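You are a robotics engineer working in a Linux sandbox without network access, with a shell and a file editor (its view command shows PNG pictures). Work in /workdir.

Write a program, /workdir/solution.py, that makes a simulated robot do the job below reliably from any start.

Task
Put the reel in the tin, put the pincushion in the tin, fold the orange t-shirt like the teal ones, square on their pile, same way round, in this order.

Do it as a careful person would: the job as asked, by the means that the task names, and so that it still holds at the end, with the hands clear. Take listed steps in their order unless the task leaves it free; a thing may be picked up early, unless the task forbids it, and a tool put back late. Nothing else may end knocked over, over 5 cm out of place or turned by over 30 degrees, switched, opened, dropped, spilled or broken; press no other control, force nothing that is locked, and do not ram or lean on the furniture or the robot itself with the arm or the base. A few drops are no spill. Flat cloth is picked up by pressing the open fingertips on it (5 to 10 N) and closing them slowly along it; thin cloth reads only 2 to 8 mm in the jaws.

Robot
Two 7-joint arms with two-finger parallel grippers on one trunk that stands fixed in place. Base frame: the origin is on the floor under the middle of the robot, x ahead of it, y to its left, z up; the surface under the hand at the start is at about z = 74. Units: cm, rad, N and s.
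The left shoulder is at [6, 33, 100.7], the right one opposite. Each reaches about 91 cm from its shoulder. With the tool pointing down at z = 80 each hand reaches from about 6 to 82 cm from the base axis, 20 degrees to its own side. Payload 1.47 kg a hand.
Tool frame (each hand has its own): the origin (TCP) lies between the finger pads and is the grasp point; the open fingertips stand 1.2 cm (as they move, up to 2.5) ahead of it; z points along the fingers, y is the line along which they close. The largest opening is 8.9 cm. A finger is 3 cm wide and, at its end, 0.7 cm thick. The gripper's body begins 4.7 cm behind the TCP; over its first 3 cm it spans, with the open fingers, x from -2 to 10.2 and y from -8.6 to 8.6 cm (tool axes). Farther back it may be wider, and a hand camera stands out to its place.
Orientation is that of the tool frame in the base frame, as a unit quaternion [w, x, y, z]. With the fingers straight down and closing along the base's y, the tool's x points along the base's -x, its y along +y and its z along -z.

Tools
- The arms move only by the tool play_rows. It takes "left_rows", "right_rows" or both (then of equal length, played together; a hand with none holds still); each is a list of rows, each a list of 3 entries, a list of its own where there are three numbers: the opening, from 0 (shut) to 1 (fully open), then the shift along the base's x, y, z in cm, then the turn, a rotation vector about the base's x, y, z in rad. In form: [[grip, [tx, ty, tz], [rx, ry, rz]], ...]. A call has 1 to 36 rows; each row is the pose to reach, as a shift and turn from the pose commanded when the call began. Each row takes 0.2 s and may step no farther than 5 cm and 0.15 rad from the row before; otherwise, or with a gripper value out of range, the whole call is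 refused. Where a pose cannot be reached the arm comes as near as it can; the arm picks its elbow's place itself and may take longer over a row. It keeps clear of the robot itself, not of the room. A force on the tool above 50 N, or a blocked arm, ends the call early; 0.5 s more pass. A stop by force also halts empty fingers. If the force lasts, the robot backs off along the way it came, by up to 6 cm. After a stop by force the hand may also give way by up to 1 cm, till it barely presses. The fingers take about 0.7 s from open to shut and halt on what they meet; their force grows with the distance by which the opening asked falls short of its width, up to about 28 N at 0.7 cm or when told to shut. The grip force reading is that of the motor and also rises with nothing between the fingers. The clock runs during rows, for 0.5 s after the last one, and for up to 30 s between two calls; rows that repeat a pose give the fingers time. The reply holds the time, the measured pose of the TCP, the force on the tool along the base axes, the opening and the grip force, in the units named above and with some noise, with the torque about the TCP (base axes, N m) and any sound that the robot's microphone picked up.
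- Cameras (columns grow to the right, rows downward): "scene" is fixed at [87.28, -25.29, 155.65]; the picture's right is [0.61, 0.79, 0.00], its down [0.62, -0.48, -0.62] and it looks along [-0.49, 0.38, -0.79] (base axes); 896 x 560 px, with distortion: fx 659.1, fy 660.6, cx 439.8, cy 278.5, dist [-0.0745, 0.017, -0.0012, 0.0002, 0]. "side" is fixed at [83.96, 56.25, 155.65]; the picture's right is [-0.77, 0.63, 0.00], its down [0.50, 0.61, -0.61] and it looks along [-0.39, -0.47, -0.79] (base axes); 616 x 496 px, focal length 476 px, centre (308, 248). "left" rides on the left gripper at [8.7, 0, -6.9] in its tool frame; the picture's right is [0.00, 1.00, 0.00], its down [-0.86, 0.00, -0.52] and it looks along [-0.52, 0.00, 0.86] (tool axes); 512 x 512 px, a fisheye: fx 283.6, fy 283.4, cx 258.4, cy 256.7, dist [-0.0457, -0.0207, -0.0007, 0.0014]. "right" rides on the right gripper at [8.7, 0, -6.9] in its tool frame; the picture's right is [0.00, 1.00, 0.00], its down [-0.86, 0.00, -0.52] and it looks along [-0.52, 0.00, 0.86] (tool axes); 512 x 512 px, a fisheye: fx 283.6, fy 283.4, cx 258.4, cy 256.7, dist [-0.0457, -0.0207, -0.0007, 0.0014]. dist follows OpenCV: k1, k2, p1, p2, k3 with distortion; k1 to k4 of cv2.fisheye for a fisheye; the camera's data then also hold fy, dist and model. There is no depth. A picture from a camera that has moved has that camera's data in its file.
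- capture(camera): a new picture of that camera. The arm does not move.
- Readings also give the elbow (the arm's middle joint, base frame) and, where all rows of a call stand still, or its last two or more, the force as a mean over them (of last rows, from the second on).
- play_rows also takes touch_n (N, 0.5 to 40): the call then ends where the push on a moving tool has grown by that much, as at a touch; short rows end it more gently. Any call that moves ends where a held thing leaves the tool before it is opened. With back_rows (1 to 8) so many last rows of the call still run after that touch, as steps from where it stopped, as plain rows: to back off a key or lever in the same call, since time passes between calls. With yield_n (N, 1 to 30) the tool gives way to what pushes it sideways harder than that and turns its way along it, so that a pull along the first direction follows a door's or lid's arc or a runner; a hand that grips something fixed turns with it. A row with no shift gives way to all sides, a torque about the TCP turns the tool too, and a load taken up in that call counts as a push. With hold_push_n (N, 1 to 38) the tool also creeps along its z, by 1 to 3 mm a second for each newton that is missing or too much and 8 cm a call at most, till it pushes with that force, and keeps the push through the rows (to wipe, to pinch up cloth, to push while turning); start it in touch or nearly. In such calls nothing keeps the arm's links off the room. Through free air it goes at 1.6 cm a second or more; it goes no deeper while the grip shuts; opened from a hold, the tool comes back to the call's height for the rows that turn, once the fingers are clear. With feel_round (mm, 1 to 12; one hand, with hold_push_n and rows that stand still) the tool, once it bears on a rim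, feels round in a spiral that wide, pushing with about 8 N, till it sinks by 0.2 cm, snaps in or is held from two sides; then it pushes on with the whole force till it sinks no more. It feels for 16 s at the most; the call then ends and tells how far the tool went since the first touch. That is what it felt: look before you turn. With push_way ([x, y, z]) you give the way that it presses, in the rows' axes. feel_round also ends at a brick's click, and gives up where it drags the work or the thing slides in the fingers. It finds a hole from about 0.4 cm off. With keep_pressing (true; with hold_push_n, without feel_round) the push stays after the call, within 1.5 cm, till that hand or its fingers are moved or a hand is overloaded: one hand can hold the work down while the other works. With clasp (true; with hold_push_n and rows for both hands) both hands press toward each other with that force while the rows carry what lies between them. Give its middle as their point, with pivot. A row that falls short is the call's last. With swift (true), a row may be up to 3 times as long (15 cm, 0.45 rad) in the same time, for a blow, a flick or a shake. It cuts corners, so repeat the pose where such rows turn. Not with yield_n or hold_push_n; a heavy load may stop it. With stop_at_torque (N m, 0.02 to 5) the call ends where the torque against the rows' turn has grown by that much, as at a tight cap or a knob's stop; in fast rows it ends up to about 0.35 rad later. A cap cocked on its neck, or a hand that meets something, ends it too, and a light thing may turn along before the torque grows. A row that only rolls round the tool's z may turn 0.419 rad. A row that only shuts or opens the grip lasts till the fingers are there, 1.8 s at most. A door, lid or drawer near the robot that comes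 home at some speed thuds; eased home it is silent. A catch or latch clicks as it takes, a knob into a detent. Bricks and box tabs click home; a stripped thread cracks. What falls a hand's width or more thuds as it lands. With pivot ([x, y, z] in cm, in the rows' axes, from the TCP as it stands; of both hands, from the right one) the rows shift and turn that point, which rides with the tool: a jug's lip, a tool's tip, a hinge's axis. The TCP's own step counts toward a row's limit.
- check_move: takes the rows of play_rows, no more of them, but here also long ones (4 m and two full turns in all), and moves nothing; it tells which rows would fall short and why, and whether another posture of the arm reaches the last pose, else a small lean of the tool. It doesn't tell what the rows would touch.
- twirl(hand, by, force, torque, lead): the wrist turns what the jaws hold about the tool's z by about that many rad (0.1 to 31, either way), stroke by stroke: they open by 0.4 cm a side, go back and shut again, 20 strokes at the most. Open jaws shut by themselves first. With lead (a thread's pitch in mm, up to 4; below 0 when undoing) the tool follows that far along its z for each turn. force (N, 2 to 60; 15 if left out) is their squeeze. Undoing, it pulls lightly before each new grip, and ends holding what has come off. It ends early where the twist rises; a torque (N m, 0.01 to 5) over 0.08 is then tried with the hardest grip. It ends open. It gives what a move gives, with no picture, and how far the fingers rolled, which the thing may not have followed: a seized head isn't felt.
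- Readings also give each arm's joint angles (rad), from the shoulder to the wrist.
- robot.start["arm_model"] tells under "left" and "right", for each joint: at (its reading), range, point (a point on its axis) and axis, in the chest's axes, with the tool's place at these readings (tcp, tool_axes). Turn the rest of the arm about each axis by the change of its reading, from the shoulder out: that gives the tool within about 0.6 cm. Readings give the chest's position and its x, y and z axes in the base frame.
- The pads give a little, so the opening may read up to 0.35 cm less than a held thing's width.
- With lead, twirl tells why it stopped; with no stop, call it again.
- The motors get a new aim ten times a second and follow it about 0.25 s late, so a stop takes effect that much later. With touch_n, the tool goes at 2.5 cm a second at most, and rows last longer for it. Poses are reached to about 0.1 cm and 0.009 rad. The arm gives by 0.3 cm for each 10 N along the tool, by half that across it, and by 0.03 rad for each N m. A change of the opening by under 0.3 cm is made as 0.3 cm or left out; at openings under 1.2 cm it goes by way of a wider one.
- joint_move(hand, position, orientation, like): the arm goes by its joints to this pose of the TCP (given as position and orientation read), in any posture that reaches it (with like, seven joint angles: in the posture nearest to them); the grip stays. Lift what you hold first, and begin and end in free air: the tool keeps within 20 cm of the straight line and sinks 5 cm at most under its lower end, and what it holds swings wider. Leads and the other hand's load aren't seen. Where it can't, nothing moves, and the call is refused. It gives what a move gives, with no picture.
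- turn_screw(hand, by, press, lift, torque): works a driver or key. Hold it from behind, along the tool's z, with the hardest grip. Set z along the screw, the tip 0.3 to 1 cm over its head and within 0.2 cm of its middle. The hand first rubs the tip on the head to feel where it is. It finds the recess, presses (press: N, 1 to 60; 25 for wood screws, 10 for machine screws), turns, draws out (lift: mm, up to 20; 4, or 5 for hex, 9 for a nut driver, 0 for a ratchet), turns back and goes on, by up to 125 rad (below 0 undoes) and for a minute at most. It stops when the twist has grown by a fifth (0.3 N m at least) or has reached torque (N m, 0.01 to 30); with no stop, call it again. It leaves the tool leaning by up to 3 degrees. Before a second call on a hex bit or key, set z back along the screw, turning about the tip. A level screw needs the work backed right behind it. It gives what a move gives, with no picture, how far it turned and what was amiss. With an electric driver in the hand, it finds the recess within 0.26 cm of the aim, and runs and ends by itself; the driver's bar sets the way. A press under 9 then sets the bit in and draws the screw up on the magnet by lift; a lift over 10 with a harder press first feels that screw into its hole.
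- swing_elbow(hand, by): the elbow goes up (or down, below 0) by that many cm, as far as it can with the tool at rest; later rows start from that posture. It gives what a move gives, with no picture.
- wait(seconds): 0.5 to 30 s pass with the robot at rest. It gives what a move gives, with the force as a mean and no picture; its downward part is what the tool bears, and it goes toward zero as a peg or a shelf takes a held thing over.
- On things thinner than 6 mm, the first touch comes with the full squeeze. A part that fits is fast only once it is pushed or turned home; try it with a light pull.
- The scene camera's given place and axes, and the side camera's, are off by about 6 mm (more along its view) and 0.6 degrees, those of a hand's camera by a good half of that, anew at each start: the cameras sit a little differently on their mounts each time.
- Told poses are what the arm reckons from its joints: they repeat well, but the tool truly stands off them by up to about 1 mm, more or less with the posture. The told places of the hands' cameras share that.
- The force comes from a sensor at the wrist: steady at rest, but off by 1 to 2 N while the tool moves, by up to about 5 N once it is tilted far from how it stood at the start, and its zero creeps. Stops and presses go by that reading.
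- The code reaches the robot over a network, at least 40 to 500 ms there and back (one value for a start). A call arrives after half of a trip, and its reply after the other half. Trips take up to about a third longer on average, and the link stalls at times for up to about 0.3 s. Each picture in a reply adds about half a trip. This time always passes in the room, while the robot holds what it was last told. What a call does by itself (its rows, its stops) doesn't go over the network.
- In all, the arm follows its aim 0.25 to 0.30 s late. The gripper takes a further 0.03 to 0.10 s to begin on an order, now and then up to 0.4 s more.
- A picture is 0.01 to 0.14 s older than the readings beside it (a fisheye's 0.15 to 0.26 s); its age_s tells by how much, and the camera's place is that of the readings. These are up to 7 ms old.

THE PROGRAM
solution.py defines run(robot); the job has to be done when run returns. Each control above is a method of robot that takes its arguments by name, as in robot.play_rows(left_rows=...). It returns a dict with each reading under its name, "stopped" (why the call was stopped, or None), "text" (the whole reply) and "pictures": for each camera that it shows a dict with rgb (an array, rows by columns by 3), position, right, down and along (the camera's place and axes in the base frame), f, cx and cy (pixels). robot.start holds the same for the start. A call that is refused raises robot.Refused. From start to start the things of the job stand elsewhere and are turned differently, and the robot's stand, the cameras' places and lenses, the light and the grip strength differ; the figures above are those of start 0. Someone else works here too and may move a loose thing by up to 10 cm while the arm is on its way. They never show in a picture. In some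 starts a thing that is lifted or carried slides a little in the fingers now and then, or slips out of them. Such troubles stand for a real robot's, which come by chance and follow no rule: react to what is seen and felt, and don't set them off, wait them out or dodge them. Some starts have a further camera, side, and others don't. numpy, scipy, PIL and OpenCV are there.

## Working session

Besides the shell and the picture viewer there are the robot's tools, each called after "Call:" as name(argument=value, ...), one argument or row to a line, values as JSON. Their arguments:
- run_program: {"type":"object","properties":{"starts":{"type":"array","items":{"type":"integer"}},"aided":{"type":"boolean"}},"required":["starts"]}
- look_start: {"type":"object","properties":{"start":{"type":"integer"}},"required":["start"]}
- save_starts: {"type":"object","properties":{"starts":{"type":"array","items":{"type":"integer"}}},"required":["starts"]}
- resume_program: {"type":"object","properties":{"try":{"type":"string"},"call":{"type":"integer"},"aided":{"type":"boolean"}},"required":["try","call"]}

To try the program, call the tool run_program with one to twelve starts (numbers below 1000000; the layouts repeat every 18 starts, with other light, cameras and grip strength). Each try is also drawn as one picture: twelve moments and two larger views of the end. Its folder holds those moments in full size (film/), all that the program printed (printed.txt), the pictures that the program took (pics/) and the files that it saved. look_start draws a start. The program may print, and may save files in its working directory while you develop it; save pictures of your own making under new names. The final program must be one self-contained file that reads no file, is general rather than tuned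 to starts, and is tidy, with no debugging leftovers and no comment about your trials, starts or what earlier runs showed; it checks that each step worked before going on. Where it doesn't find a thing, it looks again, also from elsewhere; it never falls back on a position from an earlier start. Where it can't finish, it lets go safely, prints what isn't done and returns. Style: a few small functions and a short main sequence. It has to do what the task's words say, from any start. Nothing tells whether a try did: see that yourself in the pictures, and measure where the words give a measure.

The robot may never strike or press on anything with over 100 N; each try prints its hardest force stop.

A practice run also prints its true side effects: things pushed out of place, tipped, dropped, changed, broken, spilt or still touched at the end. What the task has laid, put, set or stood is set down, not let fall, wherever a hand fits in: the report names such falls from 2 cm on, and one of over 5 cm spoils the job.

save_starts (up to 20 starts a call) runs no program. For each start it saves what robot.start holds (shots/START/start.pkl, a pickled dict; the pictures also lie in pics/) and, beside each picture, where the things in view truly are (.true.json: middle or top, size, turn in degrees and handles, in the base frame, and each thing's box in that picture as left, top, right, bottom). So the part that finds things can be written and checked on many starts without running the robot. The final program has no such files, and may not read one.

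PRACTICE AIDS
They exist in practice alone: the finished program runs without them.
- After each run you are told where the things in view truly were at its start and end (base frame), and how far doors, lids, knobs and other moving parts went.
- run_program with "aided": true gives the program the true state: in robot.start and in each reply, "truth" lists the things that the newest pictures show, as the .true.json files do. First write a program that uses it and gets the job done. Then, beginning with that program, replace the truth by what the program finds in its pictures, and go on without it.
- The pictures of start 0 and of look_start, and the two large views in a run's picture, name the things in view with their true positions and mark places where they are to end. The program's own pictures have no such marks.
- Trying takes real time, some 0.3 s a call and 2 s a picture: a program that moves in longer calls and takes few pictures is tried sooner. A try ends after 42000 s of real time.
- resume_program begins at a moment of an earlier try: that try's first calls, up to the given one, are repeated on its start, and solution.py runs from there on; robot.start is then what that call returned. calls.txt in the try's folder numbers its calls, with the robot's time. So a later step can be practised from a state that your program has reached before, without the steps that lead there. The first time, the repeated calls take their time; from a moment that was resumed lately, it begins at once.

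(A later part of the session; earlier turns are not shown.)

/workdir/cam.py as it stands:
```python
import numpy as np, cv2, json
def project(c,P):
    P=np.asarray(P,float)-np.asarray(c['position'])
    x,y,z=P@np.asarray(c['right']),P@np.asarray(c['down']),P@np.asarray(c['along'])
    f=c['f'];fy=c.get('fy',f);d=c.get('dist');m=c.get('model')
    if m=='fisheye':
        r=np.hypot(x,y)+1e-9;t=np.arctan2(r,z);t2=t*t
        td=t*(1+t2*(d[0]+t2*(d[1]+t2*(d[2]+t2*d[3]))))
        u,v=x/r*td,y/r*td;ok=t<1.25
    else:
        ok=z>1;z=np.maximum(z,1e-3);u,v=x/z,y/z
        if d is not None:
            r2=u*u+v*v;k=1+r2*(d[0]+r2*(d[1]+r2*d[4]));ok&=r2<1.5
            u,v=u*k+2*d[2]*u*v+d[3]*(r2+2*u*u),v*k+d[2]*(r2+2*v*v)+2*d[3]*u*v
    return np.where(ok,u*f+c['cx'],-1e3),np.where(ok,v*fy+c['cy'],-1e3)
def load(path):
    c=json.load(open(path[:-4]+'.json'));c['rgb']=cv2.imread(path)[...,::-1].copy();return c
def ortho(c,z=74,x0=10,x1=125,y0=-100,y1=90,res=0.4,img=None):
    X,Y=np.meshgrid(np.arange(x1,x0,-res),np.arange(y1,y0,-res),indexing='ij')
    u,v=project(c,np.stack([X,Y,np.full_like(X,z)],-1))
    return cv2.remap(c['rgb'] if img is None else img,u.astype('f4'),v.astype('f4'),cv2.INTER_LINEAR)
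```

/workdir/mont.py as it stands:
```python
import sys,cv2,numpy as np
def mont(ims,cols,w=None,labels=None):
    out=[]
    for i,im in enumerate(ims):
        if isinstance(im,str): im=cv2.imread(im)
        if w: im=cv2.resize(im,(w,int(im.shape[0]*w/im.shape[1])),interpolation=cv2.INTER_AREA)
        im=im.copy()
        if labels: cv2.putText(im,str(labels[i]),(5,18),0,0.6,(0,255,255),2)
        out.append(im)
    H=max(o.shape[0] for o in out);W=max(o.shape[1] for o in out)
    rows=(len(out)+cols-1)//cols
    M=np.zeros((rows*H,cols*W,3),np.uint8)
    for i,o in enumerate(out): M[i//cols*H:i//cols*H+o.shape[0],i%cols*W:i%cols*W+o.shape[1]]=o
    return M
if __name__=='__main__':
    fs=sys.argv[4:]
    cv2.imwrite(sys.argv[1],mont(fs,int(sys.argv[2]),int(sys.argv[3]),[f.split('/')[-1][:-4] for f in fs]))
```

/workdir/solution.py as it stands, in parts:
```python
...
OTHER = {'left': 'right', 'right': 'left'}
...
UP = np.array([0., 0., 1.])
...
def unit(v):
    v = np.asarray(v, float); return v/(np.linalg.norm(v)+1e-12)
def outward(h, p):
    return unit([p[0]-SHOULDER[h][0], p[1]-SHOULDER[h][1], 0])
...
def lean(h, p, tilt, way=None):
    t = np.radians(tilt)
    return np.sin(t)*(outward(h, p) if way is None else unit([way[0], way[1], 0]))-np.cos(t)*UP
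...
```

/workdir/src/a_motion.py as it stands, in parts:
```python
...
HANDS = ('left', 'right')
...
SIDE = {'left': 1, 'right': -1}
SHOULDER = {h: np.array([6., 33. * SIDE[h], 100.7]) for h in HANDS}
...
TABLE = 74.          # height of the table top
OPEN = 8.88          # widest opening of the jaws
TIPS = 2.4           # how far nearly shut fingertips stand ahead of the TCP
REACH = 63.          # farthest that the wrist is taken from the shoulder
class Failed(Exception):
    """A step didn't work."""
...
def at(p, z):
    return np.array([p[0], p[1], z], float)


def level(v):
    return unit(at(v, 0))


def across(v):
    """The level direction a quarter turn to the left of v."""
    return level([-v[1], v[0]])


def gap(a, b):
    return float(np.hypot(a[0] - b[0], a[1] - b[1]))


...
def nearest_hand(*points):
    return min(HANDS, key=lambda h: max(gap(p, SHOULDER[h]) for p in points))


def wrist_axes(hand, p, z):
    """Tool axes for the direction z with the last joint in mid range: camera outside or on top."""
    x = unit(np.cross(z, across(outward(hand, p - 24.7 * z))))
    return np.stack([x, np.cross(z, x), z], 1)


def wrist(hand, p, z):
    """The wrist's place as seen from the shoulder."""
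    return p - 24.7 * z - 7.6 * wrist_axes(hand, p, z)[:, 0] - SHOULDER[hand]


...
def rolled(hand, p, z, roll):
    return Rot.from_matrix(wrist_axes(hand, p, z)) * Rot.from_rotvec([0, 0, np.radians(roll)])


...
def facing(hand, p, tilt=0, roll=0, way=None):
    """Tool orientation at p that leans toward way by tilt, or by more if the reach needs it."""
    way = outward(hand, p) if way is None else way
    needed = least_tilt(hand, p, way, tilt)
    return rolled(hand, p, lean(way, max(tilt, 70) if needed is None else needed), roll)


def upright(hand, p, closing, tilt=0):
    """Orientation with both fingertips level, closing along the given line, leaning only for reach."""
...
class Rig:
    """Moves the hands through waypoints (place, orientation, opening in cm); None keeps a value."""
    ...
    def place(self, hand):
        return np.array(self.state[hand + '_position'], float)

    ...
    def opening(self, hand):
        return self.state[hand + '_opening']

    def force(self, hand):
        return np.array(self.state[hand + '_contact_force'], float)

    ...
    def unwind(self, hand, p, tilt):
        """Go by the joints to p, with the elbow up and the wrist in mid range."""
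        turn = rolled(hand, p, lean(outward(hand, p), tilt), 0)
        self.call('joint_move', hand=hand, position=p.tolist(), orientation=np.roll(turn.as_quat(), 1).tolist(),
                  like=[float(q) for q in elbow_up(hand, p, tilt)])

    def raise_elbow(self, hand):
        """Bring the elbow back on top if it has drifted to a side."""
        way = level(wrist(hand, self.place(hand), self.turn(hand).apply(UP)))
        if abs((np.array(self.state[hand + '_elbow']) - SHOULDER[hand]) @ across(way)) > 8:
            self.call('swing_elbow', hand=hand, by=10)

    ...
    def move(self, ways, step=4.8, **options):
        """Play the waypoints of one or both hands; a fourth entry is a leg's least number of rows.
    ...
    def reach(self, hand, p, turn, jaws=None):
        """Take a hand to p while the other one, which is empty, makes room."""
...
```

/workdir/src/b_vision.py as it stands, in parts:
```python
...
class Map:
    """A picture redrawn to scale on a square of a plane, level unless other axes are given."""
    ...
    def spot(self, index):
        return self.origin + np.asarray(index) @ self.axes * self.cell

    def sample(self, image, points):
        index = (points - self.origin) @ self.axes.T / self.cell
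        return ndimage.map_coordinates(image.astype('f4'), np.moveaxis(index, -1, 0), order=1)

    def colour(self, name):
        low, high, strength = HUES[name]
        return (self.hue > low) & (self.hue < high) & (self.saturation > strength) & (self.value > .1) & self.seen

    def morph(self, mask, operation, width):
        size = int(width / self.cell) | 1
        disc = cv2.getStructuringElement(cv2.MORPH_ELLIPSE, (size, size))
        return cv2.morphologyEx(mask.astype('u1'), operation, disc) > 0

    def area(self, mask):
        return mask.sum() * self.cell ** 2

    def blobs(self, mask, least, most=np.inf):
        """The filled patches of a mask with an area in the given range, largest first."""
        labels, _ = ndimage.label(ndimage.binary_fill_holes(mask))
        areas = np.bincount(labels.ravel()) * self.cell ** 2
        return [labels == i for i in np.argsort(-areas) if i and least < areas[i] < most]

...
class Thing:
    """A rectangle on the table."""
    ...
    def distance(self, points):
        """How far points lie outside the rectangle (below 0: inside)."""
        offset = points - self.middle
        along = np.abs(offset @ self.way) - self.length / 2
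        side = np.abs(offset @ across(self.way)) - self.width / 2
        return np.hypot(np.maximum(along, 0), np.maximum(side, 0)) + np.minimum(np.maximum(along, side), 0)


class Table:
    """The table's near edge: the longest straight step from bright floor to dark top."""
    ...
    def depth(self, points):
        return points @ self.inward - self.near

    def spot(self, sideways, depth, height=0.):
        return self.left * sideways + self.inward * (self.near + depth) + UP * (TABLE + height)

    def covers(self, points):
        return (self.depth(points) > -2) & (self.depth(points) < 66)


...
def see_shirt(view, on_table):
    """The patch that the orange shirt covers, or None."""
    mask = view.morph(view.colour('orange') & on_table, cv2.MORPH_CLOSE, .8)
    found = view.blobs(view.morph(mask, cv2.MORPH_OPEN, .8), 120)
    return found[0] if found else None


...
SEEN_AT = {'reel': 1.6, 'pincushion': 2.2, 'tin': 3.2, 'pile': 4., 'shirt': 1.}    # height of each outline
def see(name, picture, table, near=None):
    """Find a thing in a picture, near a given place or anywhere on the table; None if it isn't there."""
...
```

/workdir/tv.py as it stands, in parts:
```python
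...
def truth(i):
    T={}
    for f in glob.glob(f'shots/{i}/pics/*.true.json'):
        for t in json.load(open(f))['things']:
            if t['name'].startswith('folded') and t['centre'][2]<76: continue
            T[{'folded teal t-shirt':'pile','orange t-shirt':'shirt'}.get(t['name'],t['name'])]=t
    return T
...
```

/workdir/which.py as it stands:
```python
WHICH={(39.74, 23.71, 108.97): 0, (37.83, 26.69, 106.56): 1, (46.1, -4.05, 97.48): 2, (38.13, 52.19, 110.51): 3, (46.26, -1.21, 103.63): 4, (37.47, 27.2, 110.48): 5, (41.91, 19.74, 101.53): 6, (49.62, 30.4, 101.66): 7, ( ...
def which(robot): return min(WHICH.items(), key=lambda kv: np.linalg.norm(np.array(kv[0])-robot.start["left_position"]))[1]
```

```bash
cd /workdir; for s in 0 12 1 14 5; do grep -A2 -E ' (down|shut) ' runs/005_start$s/log.txt | grep -E '7[5-9]\.[0-9]\] F' | cut -c1-125; done
cat > layouts.py <<'E'
from tv import *
L={}
for i in range(18):
    T=truth(i)
    fs=glob.glob(f'runs/005_start{i}/pics/00[45]_*.png')
    D=pickle.load(open(f'shots/{i}/start.pkl','rb'))['pictures'];P=[load(f) for f in fs]+[D['left'],D['right']]
    for p in P:p['jaws']=8.88
    tb=Table(P);o={'inward':tb.inward,'near':tb.near}
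    for n,(a,b) in(('tin',(14,11)),('pile',(22.9,18.9))):
        if n in T:
            y=np.radians(T[n]['yaw']+90);o[n]=(np.array(T[n]['centre']),np.array([np.cos(y),np.sin(y),0]),a,b)
        else:
            t=next(filter(None,(see(n,p,tb) for p in P)));o[n]=(t.middle,t.way,a,b)
    L[i]=o
pickle.dump(L,open('layouts.pkl','wb'))
E
python3 layouts.py
cat > t.py <<'E'
from tv import *
from mont import mont
L=pickle.load(open('layouts.pkl','rb'))
def radial(h,p): return np.hypot(p[...,0]-SHOULDER[h][0],p[...,1]-SHOULDER[h][1])
def plan(table,things,span=42,drop=32):
    best=None
    X,Y=np.meshgrid(np.arange(30,70,1.),np.arange(-60,50,1.));C=np.stack([X,Y,0*X],-1).reshape(-1,3)
    short=lambda v:np.maximum(v,0)**2
    for ang in np.radians(np.arange(-60,31,5)):
        way=np.array([np.cos(ang),np.sin(ang),0]);side=across(way)
        cost=np.zeros(len(C))
        for h in HANDS:
            end=C+side*SIDE[h]*span/2
            cost+=3*short(radial(h,end+way*(drop+2))-83)+short(36-radial(h,end))+.1*short(-table.depth(end))
            for t in things: cost+=.3*short(6-t.distance(end))
            for a in(-6,4,14,24,drop+2):
                p=C+side*SIDE[h]*14+way*a
                cost+=2*short(1-table.depth(p))
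                for t in things: cost+=.5*short(4-t.distance(p))
            hem=C+side*SIDE[h]*13+way*(drop-2)
            cost+=.3*short(np.minimum(radial('left',hem),radial('right',hem))-72)
        k=cost.argmin()
        if best is None or cost[k]<best[0]:best=cost[k],C[k],way
    return best
ims=[]
for i,o in L.items():
    tb=Table.__new__(Table);tb.inward=o['inward'];tb.near=o['near'];tb.left=across(tb.inward)
    th=[Thing(*o['tin']),Thing(*o['pile'])]
    c,C,way=plan(tb,th);side=across(way)
    im=np.zeros((240,380,3),'u1');px=lambda p:(int((85-p[1])*2),int((115-p[0])*2))
    cv2.line(im,px(tb.spot(-99,0)),px(tb.spot(99,0)),(99,99,99))
    for t in th: cv2.polylines(im,[np.array([px(t.middle+t.way*a*t.length/2+across(t.way)*b*t.width/2) for a,b in((1,1),(1,-1),(-1,-1),(-1,1))])],True,(255,200,0))
    cv2.polylines(im,[np.array([px(C+way*a+side*b) for a,b in((-6,8),(0,22),(7,19),(6,14),(32,14),(32,-14),(6,-14),(7,-19),(0,-22),(-6,-8))])],True,(0,120,255))
    for h in HANDS: cv2.circle(im,px(SHOULDER[h]),172,(0,90,90));cv2.circle(im,px(C+side*SIDE[h]*21+way*34),3,(0,0,255))
    cv2.putText(im,f'{i} {c:.0f}',(5,20),0,.6,(255,255,255));ims.append(im)
cv2.imwrite('view/a.png',mont(ims,5))
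E
python3 t.py
```

```text
     l:[67.6, 2.7, 76.9] F[0.3, 0.2, 5.3] o=4.44 g=0.8 q=[0.35, 1.01, 0.19, 1.1, -0.2, 1.05, -1.3] 
     l:[67.6, 2.7, 77.0] F[0.6, 0.6, 8.2] o=0.68 g=18.0 q=[0.34, 1.0, 0.19, 1.11, -0.2, 1.03, -1.3] 
     l:[68.0, 9.1, 77.0] F[-0.2, 0.2, 4.8] o=4.49 g=0.3 q=[0.28, 0.9, 0.12, 1.29, -0.12, 0.95, -0.98] 
     l:[67.9, 9.1, 77.0] F[-1.0, -0.1, 8.2] o=0.6 g=13.3 q=[0.28, 0.89, 0.12, 1.3, -0.12, 0.94, -0.98] 
     l:[61.9, 15.4, 76.9] F[-0.7, 0.2, 7.2] o=4.45 g=0.0 q=[0.25, 0.64, 0.06, 1.75, -0.06, 0.75, -1.46] 
     l:[62.0, 15.4, 77.1] F[-0.1, -0.2, 10.6] o=0.67 g=16.2 q=[0.24, 0.64, 0.07, 1.75, -0.05, 0.74, -1.47] 
     l:[70.5, 31.7, 76.9] F[-0.3, -0.2, 7.6] o=4.45 g=0.5 q=[0.07, 0.83, -0.07, 1.41, 0.06, 0.9, 1.42] 
     l:[70.6, 31.7, 77.0] F[-1.0, -0.2, 9.7] o=0.65 g=18.9 q=[0.07, 0.83, -0.07, 1.41, 0.07, 0.9, 1.42] 
     l:[71.6, 21.2, 77.0] F[0.2, 0.6, 4.6] o=4.47 g=0.1 q=[0.14, 0.91, 0.05, 1.26, -0.05, 0.97, -0.96] 
     l:[71.7, 21.1, 77.0] F[-1.4, 0.2, 8.5] o=0.68 g=22.2 q=[0.14, 0.91, 0.06, 1.26, -0.05, 0.97, -0.96] 
```

View /workdir/view/a.png

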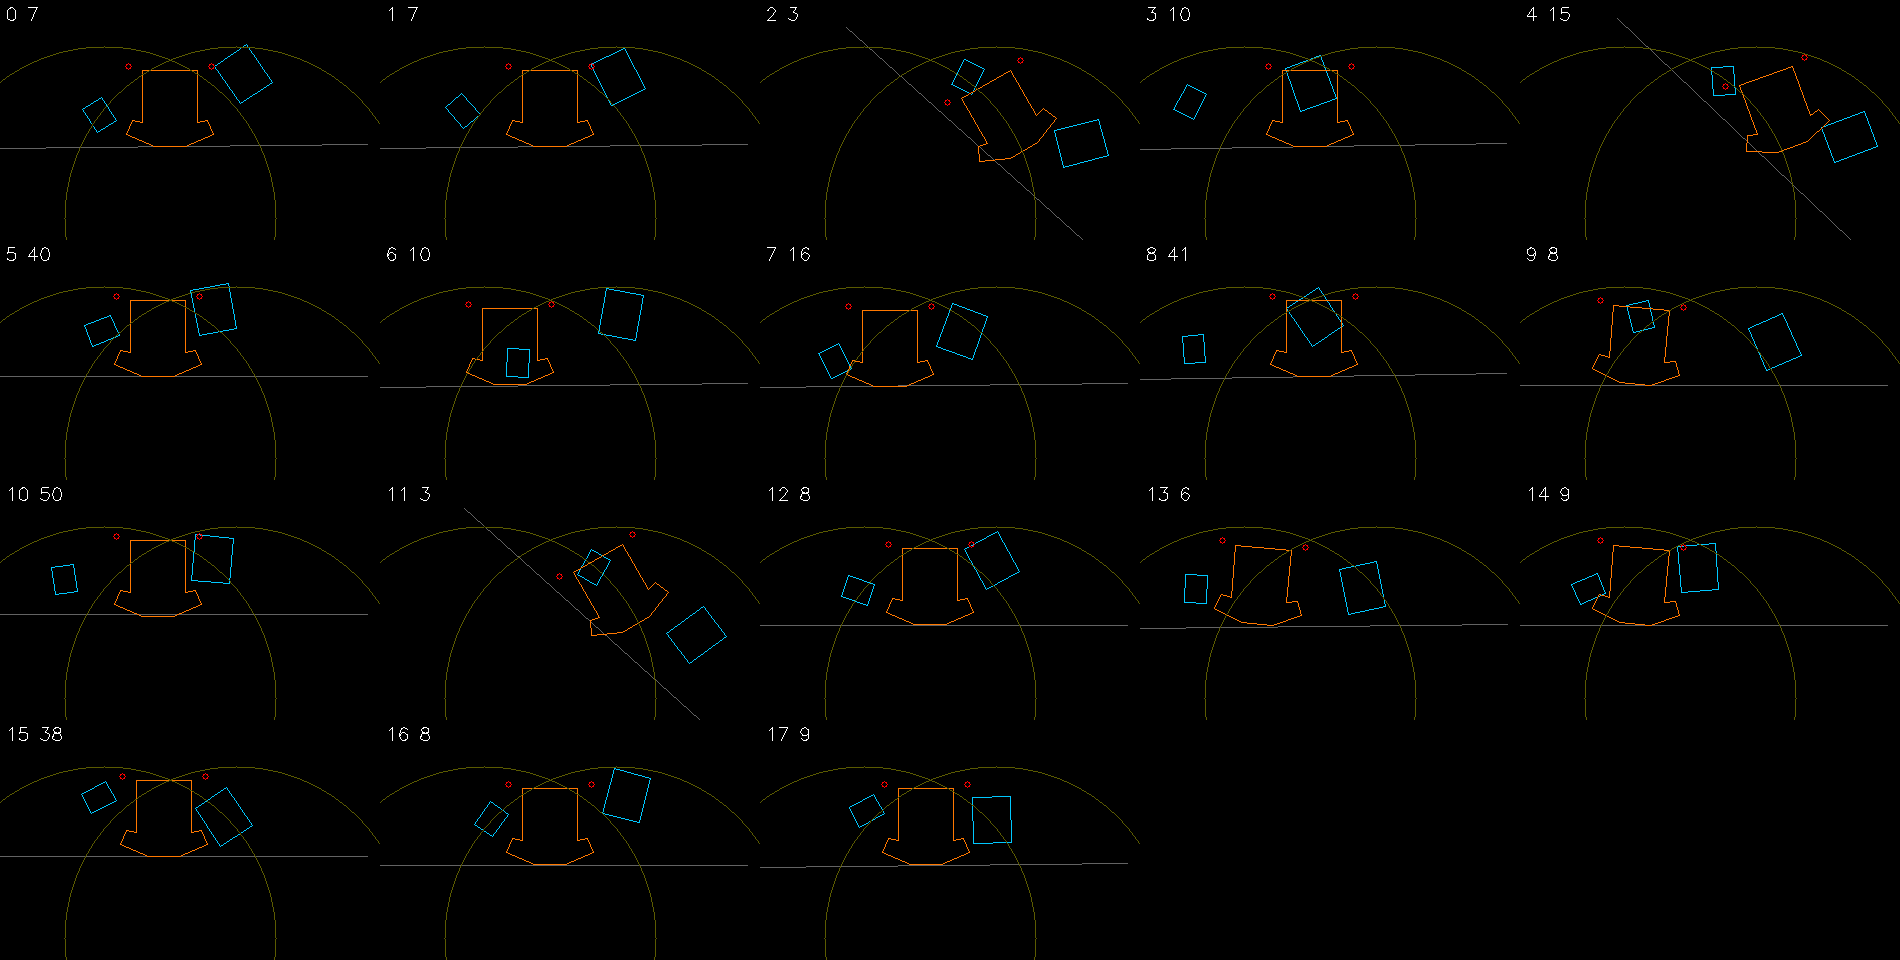

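```bash
cd /workdir; cat > src/c_tin.py <<'E'

# ---------------------------------------------------------------- looking round

def overlook(hand, target, height):
    """A pose from which the hand's camera sees the target from about that far above."""
    way = outward(hand, target)
    for tilt in range(8, 71, 2):
        z, sight = lean(way, tilt), lean(way, tilt - 8)
        eye = at(target, TABLE) - sight * height
        p = eye - 8.7 * wrist_axes(hand, eye, z)[:, 0] + 6.9 * z
        p += way * max(0, 44 - gap(p, SHOULDER[hand]))
        if np.linalg.norm(wrist(hand, p, z)) < REACH:
            break
    return p, rolled(hand, p, z, 0)


class Scene:
    """What is known of the table and where the things were last seen."""

    def __init__(self, rig):
        self.rig, self.last = rig, {}
        pictures = [dict(rig.state['pictures'][h], jaws=rig.opening(h)) for h in HANDS]
        for hand in HANDS:
            rig.unwind(hand, np.array([48., 27. * SIDE[hand], 108.]), 24)
        pictures = [rig.picture(h) for h in HANDS] + pictures
        self.table = Table(pictures)
        for name in SEEN_AT:
            self.last[name] = next(filter(None, (see(name, p, self.table) for p in pictures)), None)

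    def view(self, target, height, hand=None):
        """A picture of the target from above, taken by the given hand or else the nearer one."""
        hand = hand or nearest_hand(target)
        self.rig.reach(hand, *overlook(hand, target, height))
        return self.rig.picture(hand)

    def find(self, name, hand=None):
        """Look closely at a thing where it was last seen; if it isn't there, search the table."""
        height = 40 if name in ('pile', 'shirt') else 30
        hands = [hand] if hand else HANDS
        lookouts = [(h, SHOULDER[h] + far * np.array([np.cos(a), np.sin(a), 0]))
                    for far in (60, 76) for a in (0, -.8, .6) for h in hands if a * SIDE[h] < .5 or h == 'right']
        for lookout in [None] + lookouts:
            if lookout:
                self.last[name] = see(name, self.view(lookout[1], 46, lookout[0]), self.table) or self.last[name]
            for _ in range(3):
                guess = self.last[name]
                if guess is None:
                    break
                self.last[name] = thing = see(name, self.view(guess.middle, height, hand), self.table, guess.middle)
                if thing and gap(thing.middle, guess.middle) < 5:
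                    return thing
        raise Failed(f'the {name} was not found')


# ---------------------------------------------------------------- reel and pincushion

WIDTH = {'reel': 3., 'pincushion': 4.2}


def standing(p, turn, clearance):
    """The TCP's place when the pads' ends are at p and the fingertips clear the table by so much."""
    z = turn.apply(UP)
    return at(p - 1.2 * z, TABLE + clearance - TIPS * z[2] + 1.5 * np.hypot(z[0], z[1]))


def tilt_of(turn):
    return np.degrees(np.arccos(np.clip(-turn.apply(UP)[2], -1, 1)))


def grips(name, thing, hand, picture):
    """Ways to take a thing as (orientation, width), those with free room and little lean first."""
    view = Map(picture, thing.middle, 9, .2)
    clutter = (view.saturation > .35) & (thing.distance(view.points) > .8)
    if name == 'reel':
        ways = [(across(thing.way), 3., 0), (thing.way, 4.4, 12)]
    else:
        ways = [(Rot.from_rotvec(UP * a).apply(across(outward(hand, thing.middle))), 4.2, 5 * abs(a))
                for a in np.linspace(-1.5, 1.5, 9)]
    rated = []
    for closing, width, dislike in ways:
        turn = upright(hand, at(thing.middle, TABLE + 6), closing)
        if turn is not None:
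            fingers = Thing(thing.middle, closing, width + 5, 3.6).distance(view.points) < 0
            rated.append((dislike + tilt_of(turn) + 8 * view.area(clutter & fingers), turn, width))
    return [r[1:] for r in sorted(rated, key=lambda r: r[0])]


def holds(rig, hand, width):
    return abs(rig.opening(hand) - width) < 1.6


def pick(rig, scene, name, hand):
    """Take the reel or the pincushion; returns its width in the jaws and the tool's lean, or None."""
    thing = scene.find(name, hand)
    ways = grips(name, thing, hand, rig.picture(hand))
    if not ways:
        return None
    turn, width = ways[0]
    p = standing(thing.middle, turn, .4)
    rig.reach(hand, p + 7 * UP, turn, width + 2.2)
    again = see(name, rig.picture(hand), scene.table, thing.middle)
    if again and gap(again.middle, thing.middle) > 1.5:
        scene.last[name] = again
        return None
    rig.move({hand: (p, turn, None)}, step=2, touch_n=6)
    if rig.place(hand)[2] < p[2] + .8:
        rig.move({hand: (None, None, 0, 2)})
    if rig.jaws[hand] or not holds(rig, hand, width):
        rig.move({hand: [(None, None, width + 2.2), (p + 10 * UP, None, None)]})
        return None
    rig.move({hand: (p + 10 * UP, None, None)}, step=2.5)
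    return width, tilt_of(turn)


def set_down(rig, hand, spot, turn, floor, width):
    """Lower what the hand holds until it stands on the floor at spot, let go and rise."""
    p = standing(spot, turn, floor + .4)
    rig.reach(hand, p + 8 * UP, turn)
    if holds(rig, hand, width):
        rig.move({hand: (p + 3.5 * UP, turn, None)}, step=2.5)
        rig.move({hand: (p - .3 * UP, turn, None)}, step=1, touch_n=3)
        rig.move({hand: [(None, None, width + 1.4, 3), (p + 10 * UP, None, None)]}, step=2.5)
    rig.move({hand: (None, None, OPEN)})


def free_spot(scene, hand):
    """A clear place on the table that both hands reach, for passing a thing on."""
    spots = np.array([scene.table.spot(s, d) for s in range(-50, 51, 2) for d in range(6, 30, 2)])
    room = np.min([t.distance(spots) for t in scene.last.values() if t], axis=0)
    far = [max(gap(p, SHOULDER[OTHER[hand]]), gap(p, SHOULDER[hand])) for p in spots]
    return spots[np.argmin(far + 10 * np.maximum(7 - room, 0))]


def slot(scene, name, tin):
    """The place in the tin for a thing: in the half that the other thing leaves free."""
    other = scene.last['reel' if name == 'pincushion' else 'pincushion']
    inside = other and tin.distance(other.middle) < 0
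    halves = [tin.middle + sign * 2.9 * tin.way for sign in (1, -1)]
    return max(halves, key=lambda p: gap(p, other.middle) if inside else -np.linalg.norm(p[:2]))


def put_in_tin(rig, scene, name):
    for _ in range(8):
        tin = scene.find('tin')
        thing = scene.find(name)
        if tin.distance(thing.middle) < -1:
            return
        hand = nearest_hand(thing.middle, tin.middle)
        passing = max(gap(t.middle, SHOULDER[hand]) for t in (thing, tin)) > 78
        hand = nearest_hand(thing.middle) if passing else hand
        passing = passing and hand != nearest_hand(tin.middle)
        held = pick(rig, scene, name, hand)
        if not held:
            rig.move({hand: (None, None, OPEN)})
            continue
        width, tilt = held
        if passing:
            spot = free_spot(scene, hand)
            closings, floor = [across(outward(hand, spot))], 0
        else:
            tin = scene.find('tin', hand)
            spot, closings, floor = slot(scene, name, tin), [across(tin.way), tin.way], .4
        turns = [upright(hand, at(spot, TABLE + 8), c, tilt) for c in closings]
        turn = min((t for t in turns if t is not None), key=lambda t: tilt_of(t) // 12)
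        set_down(rig, hand, spot, turn, floor, width)
        scene.last[name] = Thing(spot, tin.way, 4, 4)
    raise Failed(f'the {name} could not be put in the tin')

E
cat > src/dbg.py <<'E'

import json, time, pickle
LOG = open('log.txt', 'w'); T0 = time.time()
def log(*a): print(*a, file=LOG, flush=True)
_call = Rig.call
def _logged(self, tool, **a):
    import sys
    r = _call(self, tool, **a); self.n = getattr(self, 'n', 0) + 1; L = self.state
    f = sys._getframe(1); who = []
    while f and len(who) < 3 and f.f_code.co_name != '<module>':
        if f.f_code.co_name not in ('move', 'picture', 'reach', 'view'): who.append(f'{f.f_code.co_name}:{f.f_lineno}')
        f = f.f_back
    if tool == 'capture':
        p = r['pictures'][a['camera']]
        meta = {k: (v.tolist() if hasattr(v, 'tolist') else v) for k, v in p.items() if k != 'rgb'}
        meta['jaws'] = L.get(a['camera'] + '_opening'); meta['who'] = who; meta['truth'] = shirt_truth(self)
        name = f"c{self.n:03d}_{a['camera']}"
        json.dump(meta, open(name + '.json', 'w')); cv2.imwrite(name + '.png', p['rgb'][..., ::-1])
        T = meta['truth']
        log(f'#{self.n} pic', name, who[:2], json.dumps([T['own_corners'], T['neck'], T['lies_open'], T['top_z']]) if T and who[-1][:3] not in ('put', 'fin', '__i', 'pic') else '')
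    else:
        hs = [h for h in HANDS if h + '_rows' in a or a.get('hand') == h]
        log(f'#{self.n}', tool[:5], len(a.get('left_rows') or a.get('right_rows') or []), who[:2], 't=%.1f r=%d' % (L['clock'], time.time() - T0),
            *[f"{h[0].upper()}{np.round(self.place(h),1).tolist()} F{np.round(self.force(h),1).tolist()} o={self.opening(h)} e={L[h+'_elbow'][1]:.0f} q={np.round(L[h+'_joint angles'],1).tolist()}".replace(', ', ',') for h in hs])
        extra = [l for l in r['text'].split('\n') if not l.startswith(('left_', 'right_', 'clock', 'chest', 'left joints', 'right joints'))]
        if extra: log('   TEXT', extra)
    return r
Rig.call = _logged
def shirt_truth(rig):
    for t in rig.state.get('truth') or []:
        if t['name'] == 'orange t-shirt': return t
E
cat > src/d_air.py <<'E'

# ---------------------------------------------------------------- opening the shirt in the air

def has_cloth(rig, hand):
    return rig.opening(hand) > .1


def take_heap(rig, scene):
    """Pinch the heap's farthest flap; returns the hand and on which side of its jaws the cloth leaves."""
    heap = scene.find('shirt')
    view = Map(scene.view(heap.middle, 40), at(heap.middle, TABLE + 1), 36, .2)
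    cloth = view.points[see_shirt(view, scene.table.covers(view.points))]
    tip = cloth[np.linalg.norm(cloth - cloth.mean(0), axis=1).argmax()]
    flap = cloth[np.linalg.norm(cloth - tip, axis=1) < 6].mean(0)
    way = level(unit(tip - flap) + unit(tip - cloth.mean(0)))
    p = at(flap + .3 * way, TABLE + 2.8)
    hand = nearest_hand(p)
    turn = upright(hand, p + 5 * UP, across(way)) or facing(hand, p + 5 * UP)
    rig.reach(hand, p + 6 * UP, turn, 5.8)
    rig.move({hand: [(p, None, None, 3), (None, None, 0)]})
    return hand, 1 if turn.apply([1, 0, 0]) @ way < 0 else -1


def hang_point(hand):
    return np.array([62., 15. * SIDE[hand], 146.])


def side_look(hand, target, z, back):
    """The level pose at height z that points at the target from so far away."""
    p = at(target - back * outward(hand, target), z)
    return p, facing(hand, p, 88), OPEN


def hanging(picture, top):
    """The hanging shirt's outline on the upright plane under top that faces the camera."""
    view = Map(picture, top - 42 * UP, 24, .15, rows=-UP, columns=across(top - picture['position']))
    found = view.blobs(view.morph(view.colour('orange'), cv2.MORPH_OPEN, .5), 4)
    return view, found[0] if found else None


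def lowest_tip(rig, hand, top):
    """The lowest point of the shirt that hangs from top, from two looks of the free hand."""
    picture = rig.picture(hand)
    view, mask = hanging(picture, top)
    if mask is None:
        return None
    cloth = view.points[mask]
    tip = cloth[cloth[:, 2] < cloth[:, 2].min() + .5].mean(0)
    ray = unit(tip - picture['position'])
    rig.move({hand: side_look(hand, tip, tip[2] + 1.5, 13)})
    picture = rig.picture(hand)
    view, mask = hanging(picture, top)
    if mask is None:
        return None
    eye, normal = np.array(picture['position']), np.cross(*view.axes)
    line = tip + np.arange(-11, 12, .1)[:, None] * ray
    shadows = eye + (line - eye) * (((top - eye) @ normal) / ((line - eye) @ normal))[:, None]
    inside = np.max([view.sample(mask, shadows + d * view.axes[1]) for d in (-.5, 0, .5)], axis=0) > .5
    return line[inside.argmax()] if inside.any() else None

E
cat > exp.py <<'E'
def radial(h,p): return np.hypot(p[...,0]-SHOULDER[h][0],p[...,1]-SHOULDER[h][1])
def plan(table,things,span=42,drop=32):
    best=None
    X,Y=np.meshgrid(np.arange(30,70,1.),np.arange(-60,50,1.));C=np.stack([X,Y,0*X],-1).reshape(-1,3)
    short=lambda v:np.maximum(v,0)**2
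    for ang in np.radians(np.arange(-60,31,5)):
        way=np.array([np.cos(ang),np.sin(ang),0]);side=across(way)
        cost=np.zeros(len(C))
        for h in HANDS:
            end=C+side*SIDE[h]*span/2
            cost+=3*short(radial(h,end+way*(drop+2))-83)+short(36-radial(h,end))+.1*short(-table.depth(end))
            for t in things: cost+=.3*short(6-t.distance(end))
            for a in(-6,4,14,24,drop+2):
              for b in (14,5):
                p=C+side*SIDE[h]*b+way*a
                cost+=2*short(1-table.depth(p))
                for t in things: cost+=.5*short(4-t.distance(p))
            hem=C+side*SIDE[h]*13+way*(drop-2)
            cost+=.3*short(np.minimum(radial('left',hem),radial('right',hem))-72)
        k=cost.argmin()
        if best is None or cost[k]<best[0]:best=cost[k],C[k],way
    return best
def pinch_to(rig, p, q, way, t0, t1, slow):
    h = nearest_hand(p, q); d = level(q-p); L = gap(p,q)
    R = upright(h, at(p,TABLE+8), d)
    def spin(a): return Rot.from_rotvec(across(d)*np.radians(a))*R
    g = standing(p, R, -.2)
    rig.reach(h, g+5*UP, R, 4.4)
    rig.move({h: (g, None, None, 2)})
    rig.move({h: (None, None, 0, slow)})
    e = standing(q, R, 1.2+t1/60)
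    W = []
    for a in (45,90,135,180):
        s=(1-np.cos(np.radians(a)))/2
        W.append((g+(e-g)*s+UP*np.sin(np.radians(a))*L*.42, spin(t1*a/180), None))
    rig.move({h: W+[(None,None,3.),(e+UP*7+d*t1/20,None,None)]}, step=3.5)
def run(robot):
    rig = Rig(robot); w = which(robot)
    V = {0:'A0',1:'A9',6:'A9',7:'B9',9:'C9',12:'D9',16:'B0',17:'A0',14:'A9',2:'A9',5:'A9',4:'A0'}[w]
    log('variant', V)
    scene = Scene(rig)
    for n in ('reel', 'pincushion'):
        try: put_in_tin(rig, scene, n)
        except Failed as e: print(e)
    pile = scene.find('pile'); tin = scene.last['tin']
    cost, C, way = plan(scene.table, [tin, pile]); side = across(way); log('plan', cost, C, way)
    h, em = take_heap(rig, scene); o = OTHER[h]; H = hang_point(h); g = rig.place(h)
    rig.move({h: [(g+UP*22-outward(h, g)*6, None, None), (H, facing(h, H, 60), None)], o: [(None,None,None), side_look(o, H, 97, 22)]})
    for k in range(3):
        tip = lowest_tip(rig, o, H+2*rig.turn(h).apply(UP)); log('tip', tip)
        if tip is None: return
        rig.move({o: [side_look(o, tip, tip[2]+1.3, 7)[:2]+(5.,), side_look(o, tip, tip[2]+1.3, 0)[:2]+(5.,), (None,None,0)]}, step=4)
        if has_cloth(rig, o): break
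        rig.move({o: [(None,None,OPEN), side_look(o, H, 97, 22)]})
    S = np.linalg.norm(rig.place(h)-rig.place(o))-1; log('span', S, 'em', em)
    roll = {h: SIDE[h]*em*(75 if V[1]=='9' else 0), o: SIDE[o]*(75 if V[1]=='9' else 0)}
    def both(pts, tilt=0):
        W = {x: [] for x in HANDS}
        for a, z, *r in pts:
            for x in HANDS:
                p = at(C+way*a+side*SIDE[x]*S/2, TABLE+z)
                W[x].append((p, facing(x, p, r[0] if r else tilt, roll[x], level(way+outward(x,p))), None, *r[1:]))
        return W
    rig.move(both([(14, 44, 50)]))
    for x in HANDS: rig.raise_elbow(x)
    for c in ('scene','side','left','right'): rig.picture(c)
    if V[0]=='A':
        rig.move(both([(34, 36, 50), (33, 29, 50), (3, 5, 15), (0, 3.6, 10)]), step=3.5)
    elif V[0]=='B':
        rig.move(both([(-2, 40, 25), (-13, 34, 10), (-13, 7, 0), (0, 5, 10), (31, 4.2, 25)]), step=4)
    else:
        rig.move(both([(-2, 35, 35)]))
        rig.move(both([(22, 35, 45, 2)]+([(22,33,45,1)] if V[0]=='D' else [])+[(4, 7, 20, 3), (0, 3.6, 10, 1)]), step=14.5, swift=True)
    rig.picture('scene')
    rig.move({x: [(None,None,3.), (rig.place(x)+UP*9+side*SIDE[x]*3, None, None)] for x in HANDS})
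    M = C+way*14
    scene.view(M, 44); rig.picture('scene')
    T = shirt_truth(rig); oc = np.array(T['own_corners']); nk = np.array(T['neck'])
    if T['lies_open'] < .7: return
    ax = level(nk-oc[:2].mean(0)); lat = across(ax); mid = oc[:2].mean(0)
    for sl, hm, t1, slow in ((2,1,0,1),(3,0,40,4)):
        sg = np.sign((oc[hm]-mid)@lat)
        def mirror(p): return p-2*lat*((p-mid)@lat-sg*9.)
        ps = [oc[sl]-lat*sg*2.5-ax*1.5, oc[hm]-lat*sg*1.3+ax*2.5]
        if w in (1,17,5,2): ps = [oc[hm]-lat*sg*1.3+ax*12, ps[0]][::-1]
        for p in ps:
            pinch_to(rig, p, mirror(p), way, 0, t1, slow); rig.picture('scene')
    scene.view(M, 44)
E
cat > build.sh <<'E'
#!/bin/bash
# build.sh exp  -> experiment build with logging
cd /workdir
if [ "$1" = exp ]; then cat src/[a-y]_*.py src/dbg.py which.py exp.py > solution.py
elif [ "$1" = dbg ]; then cat src/[a-z]_*.py src/dbg.py > solution.py
else cat src/[a-z]_*.py > solution.py; fi
python3 -c "import ast;ast.parse(open('/workdir/solution.py').read())"
E
chmod +x build.sh; ./build.sh exp
cat > t.py <<'E'
from tv import *
exec(open('src/c_tin.py').read());exec(open('src/d_air.py').read())
import re
for s,h in((16,'right'),(6,'right'),(7,'left'),(10,'left')):
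    fs=[f for f in sorted(glob.glob(f'runs/005_start{s}/pics/*.png'))[7:] if 'left' in f or 'right' in f]
    for f in fs[:5]:
        p=load(f);p['jaws']=8.88
        v,m=hanging(p,np.array([58,12.*SIDE[h],145]));c=v.points[m];print(s,f[-13:],c[c[:,2].argmin()].round(1))
E
python3 t.py
```

```text
16 /013_left.png [ 55.7 -14.6  93.1]
16 /016_left.png [ 55.5 -14.8  94.8]
16 /019_left.png [ 55.9 -14.8  97.2]
16 024_right.png [ 59.3  11.1 103.9]Traceback (most recent call last):
  File "/workdir/t.py", line 8, in <module>
    v,m=hanging(p,np.array([58,12.*SIDE[h],145]));c=v.points[m];print(s,f[-13:],c[c[:,2].argmin()].round(1))
                                                                                ~^^^^^^^^^^^^^^^^^
IndexError: index 1 is out of bounds for axis 0 with size 1
```

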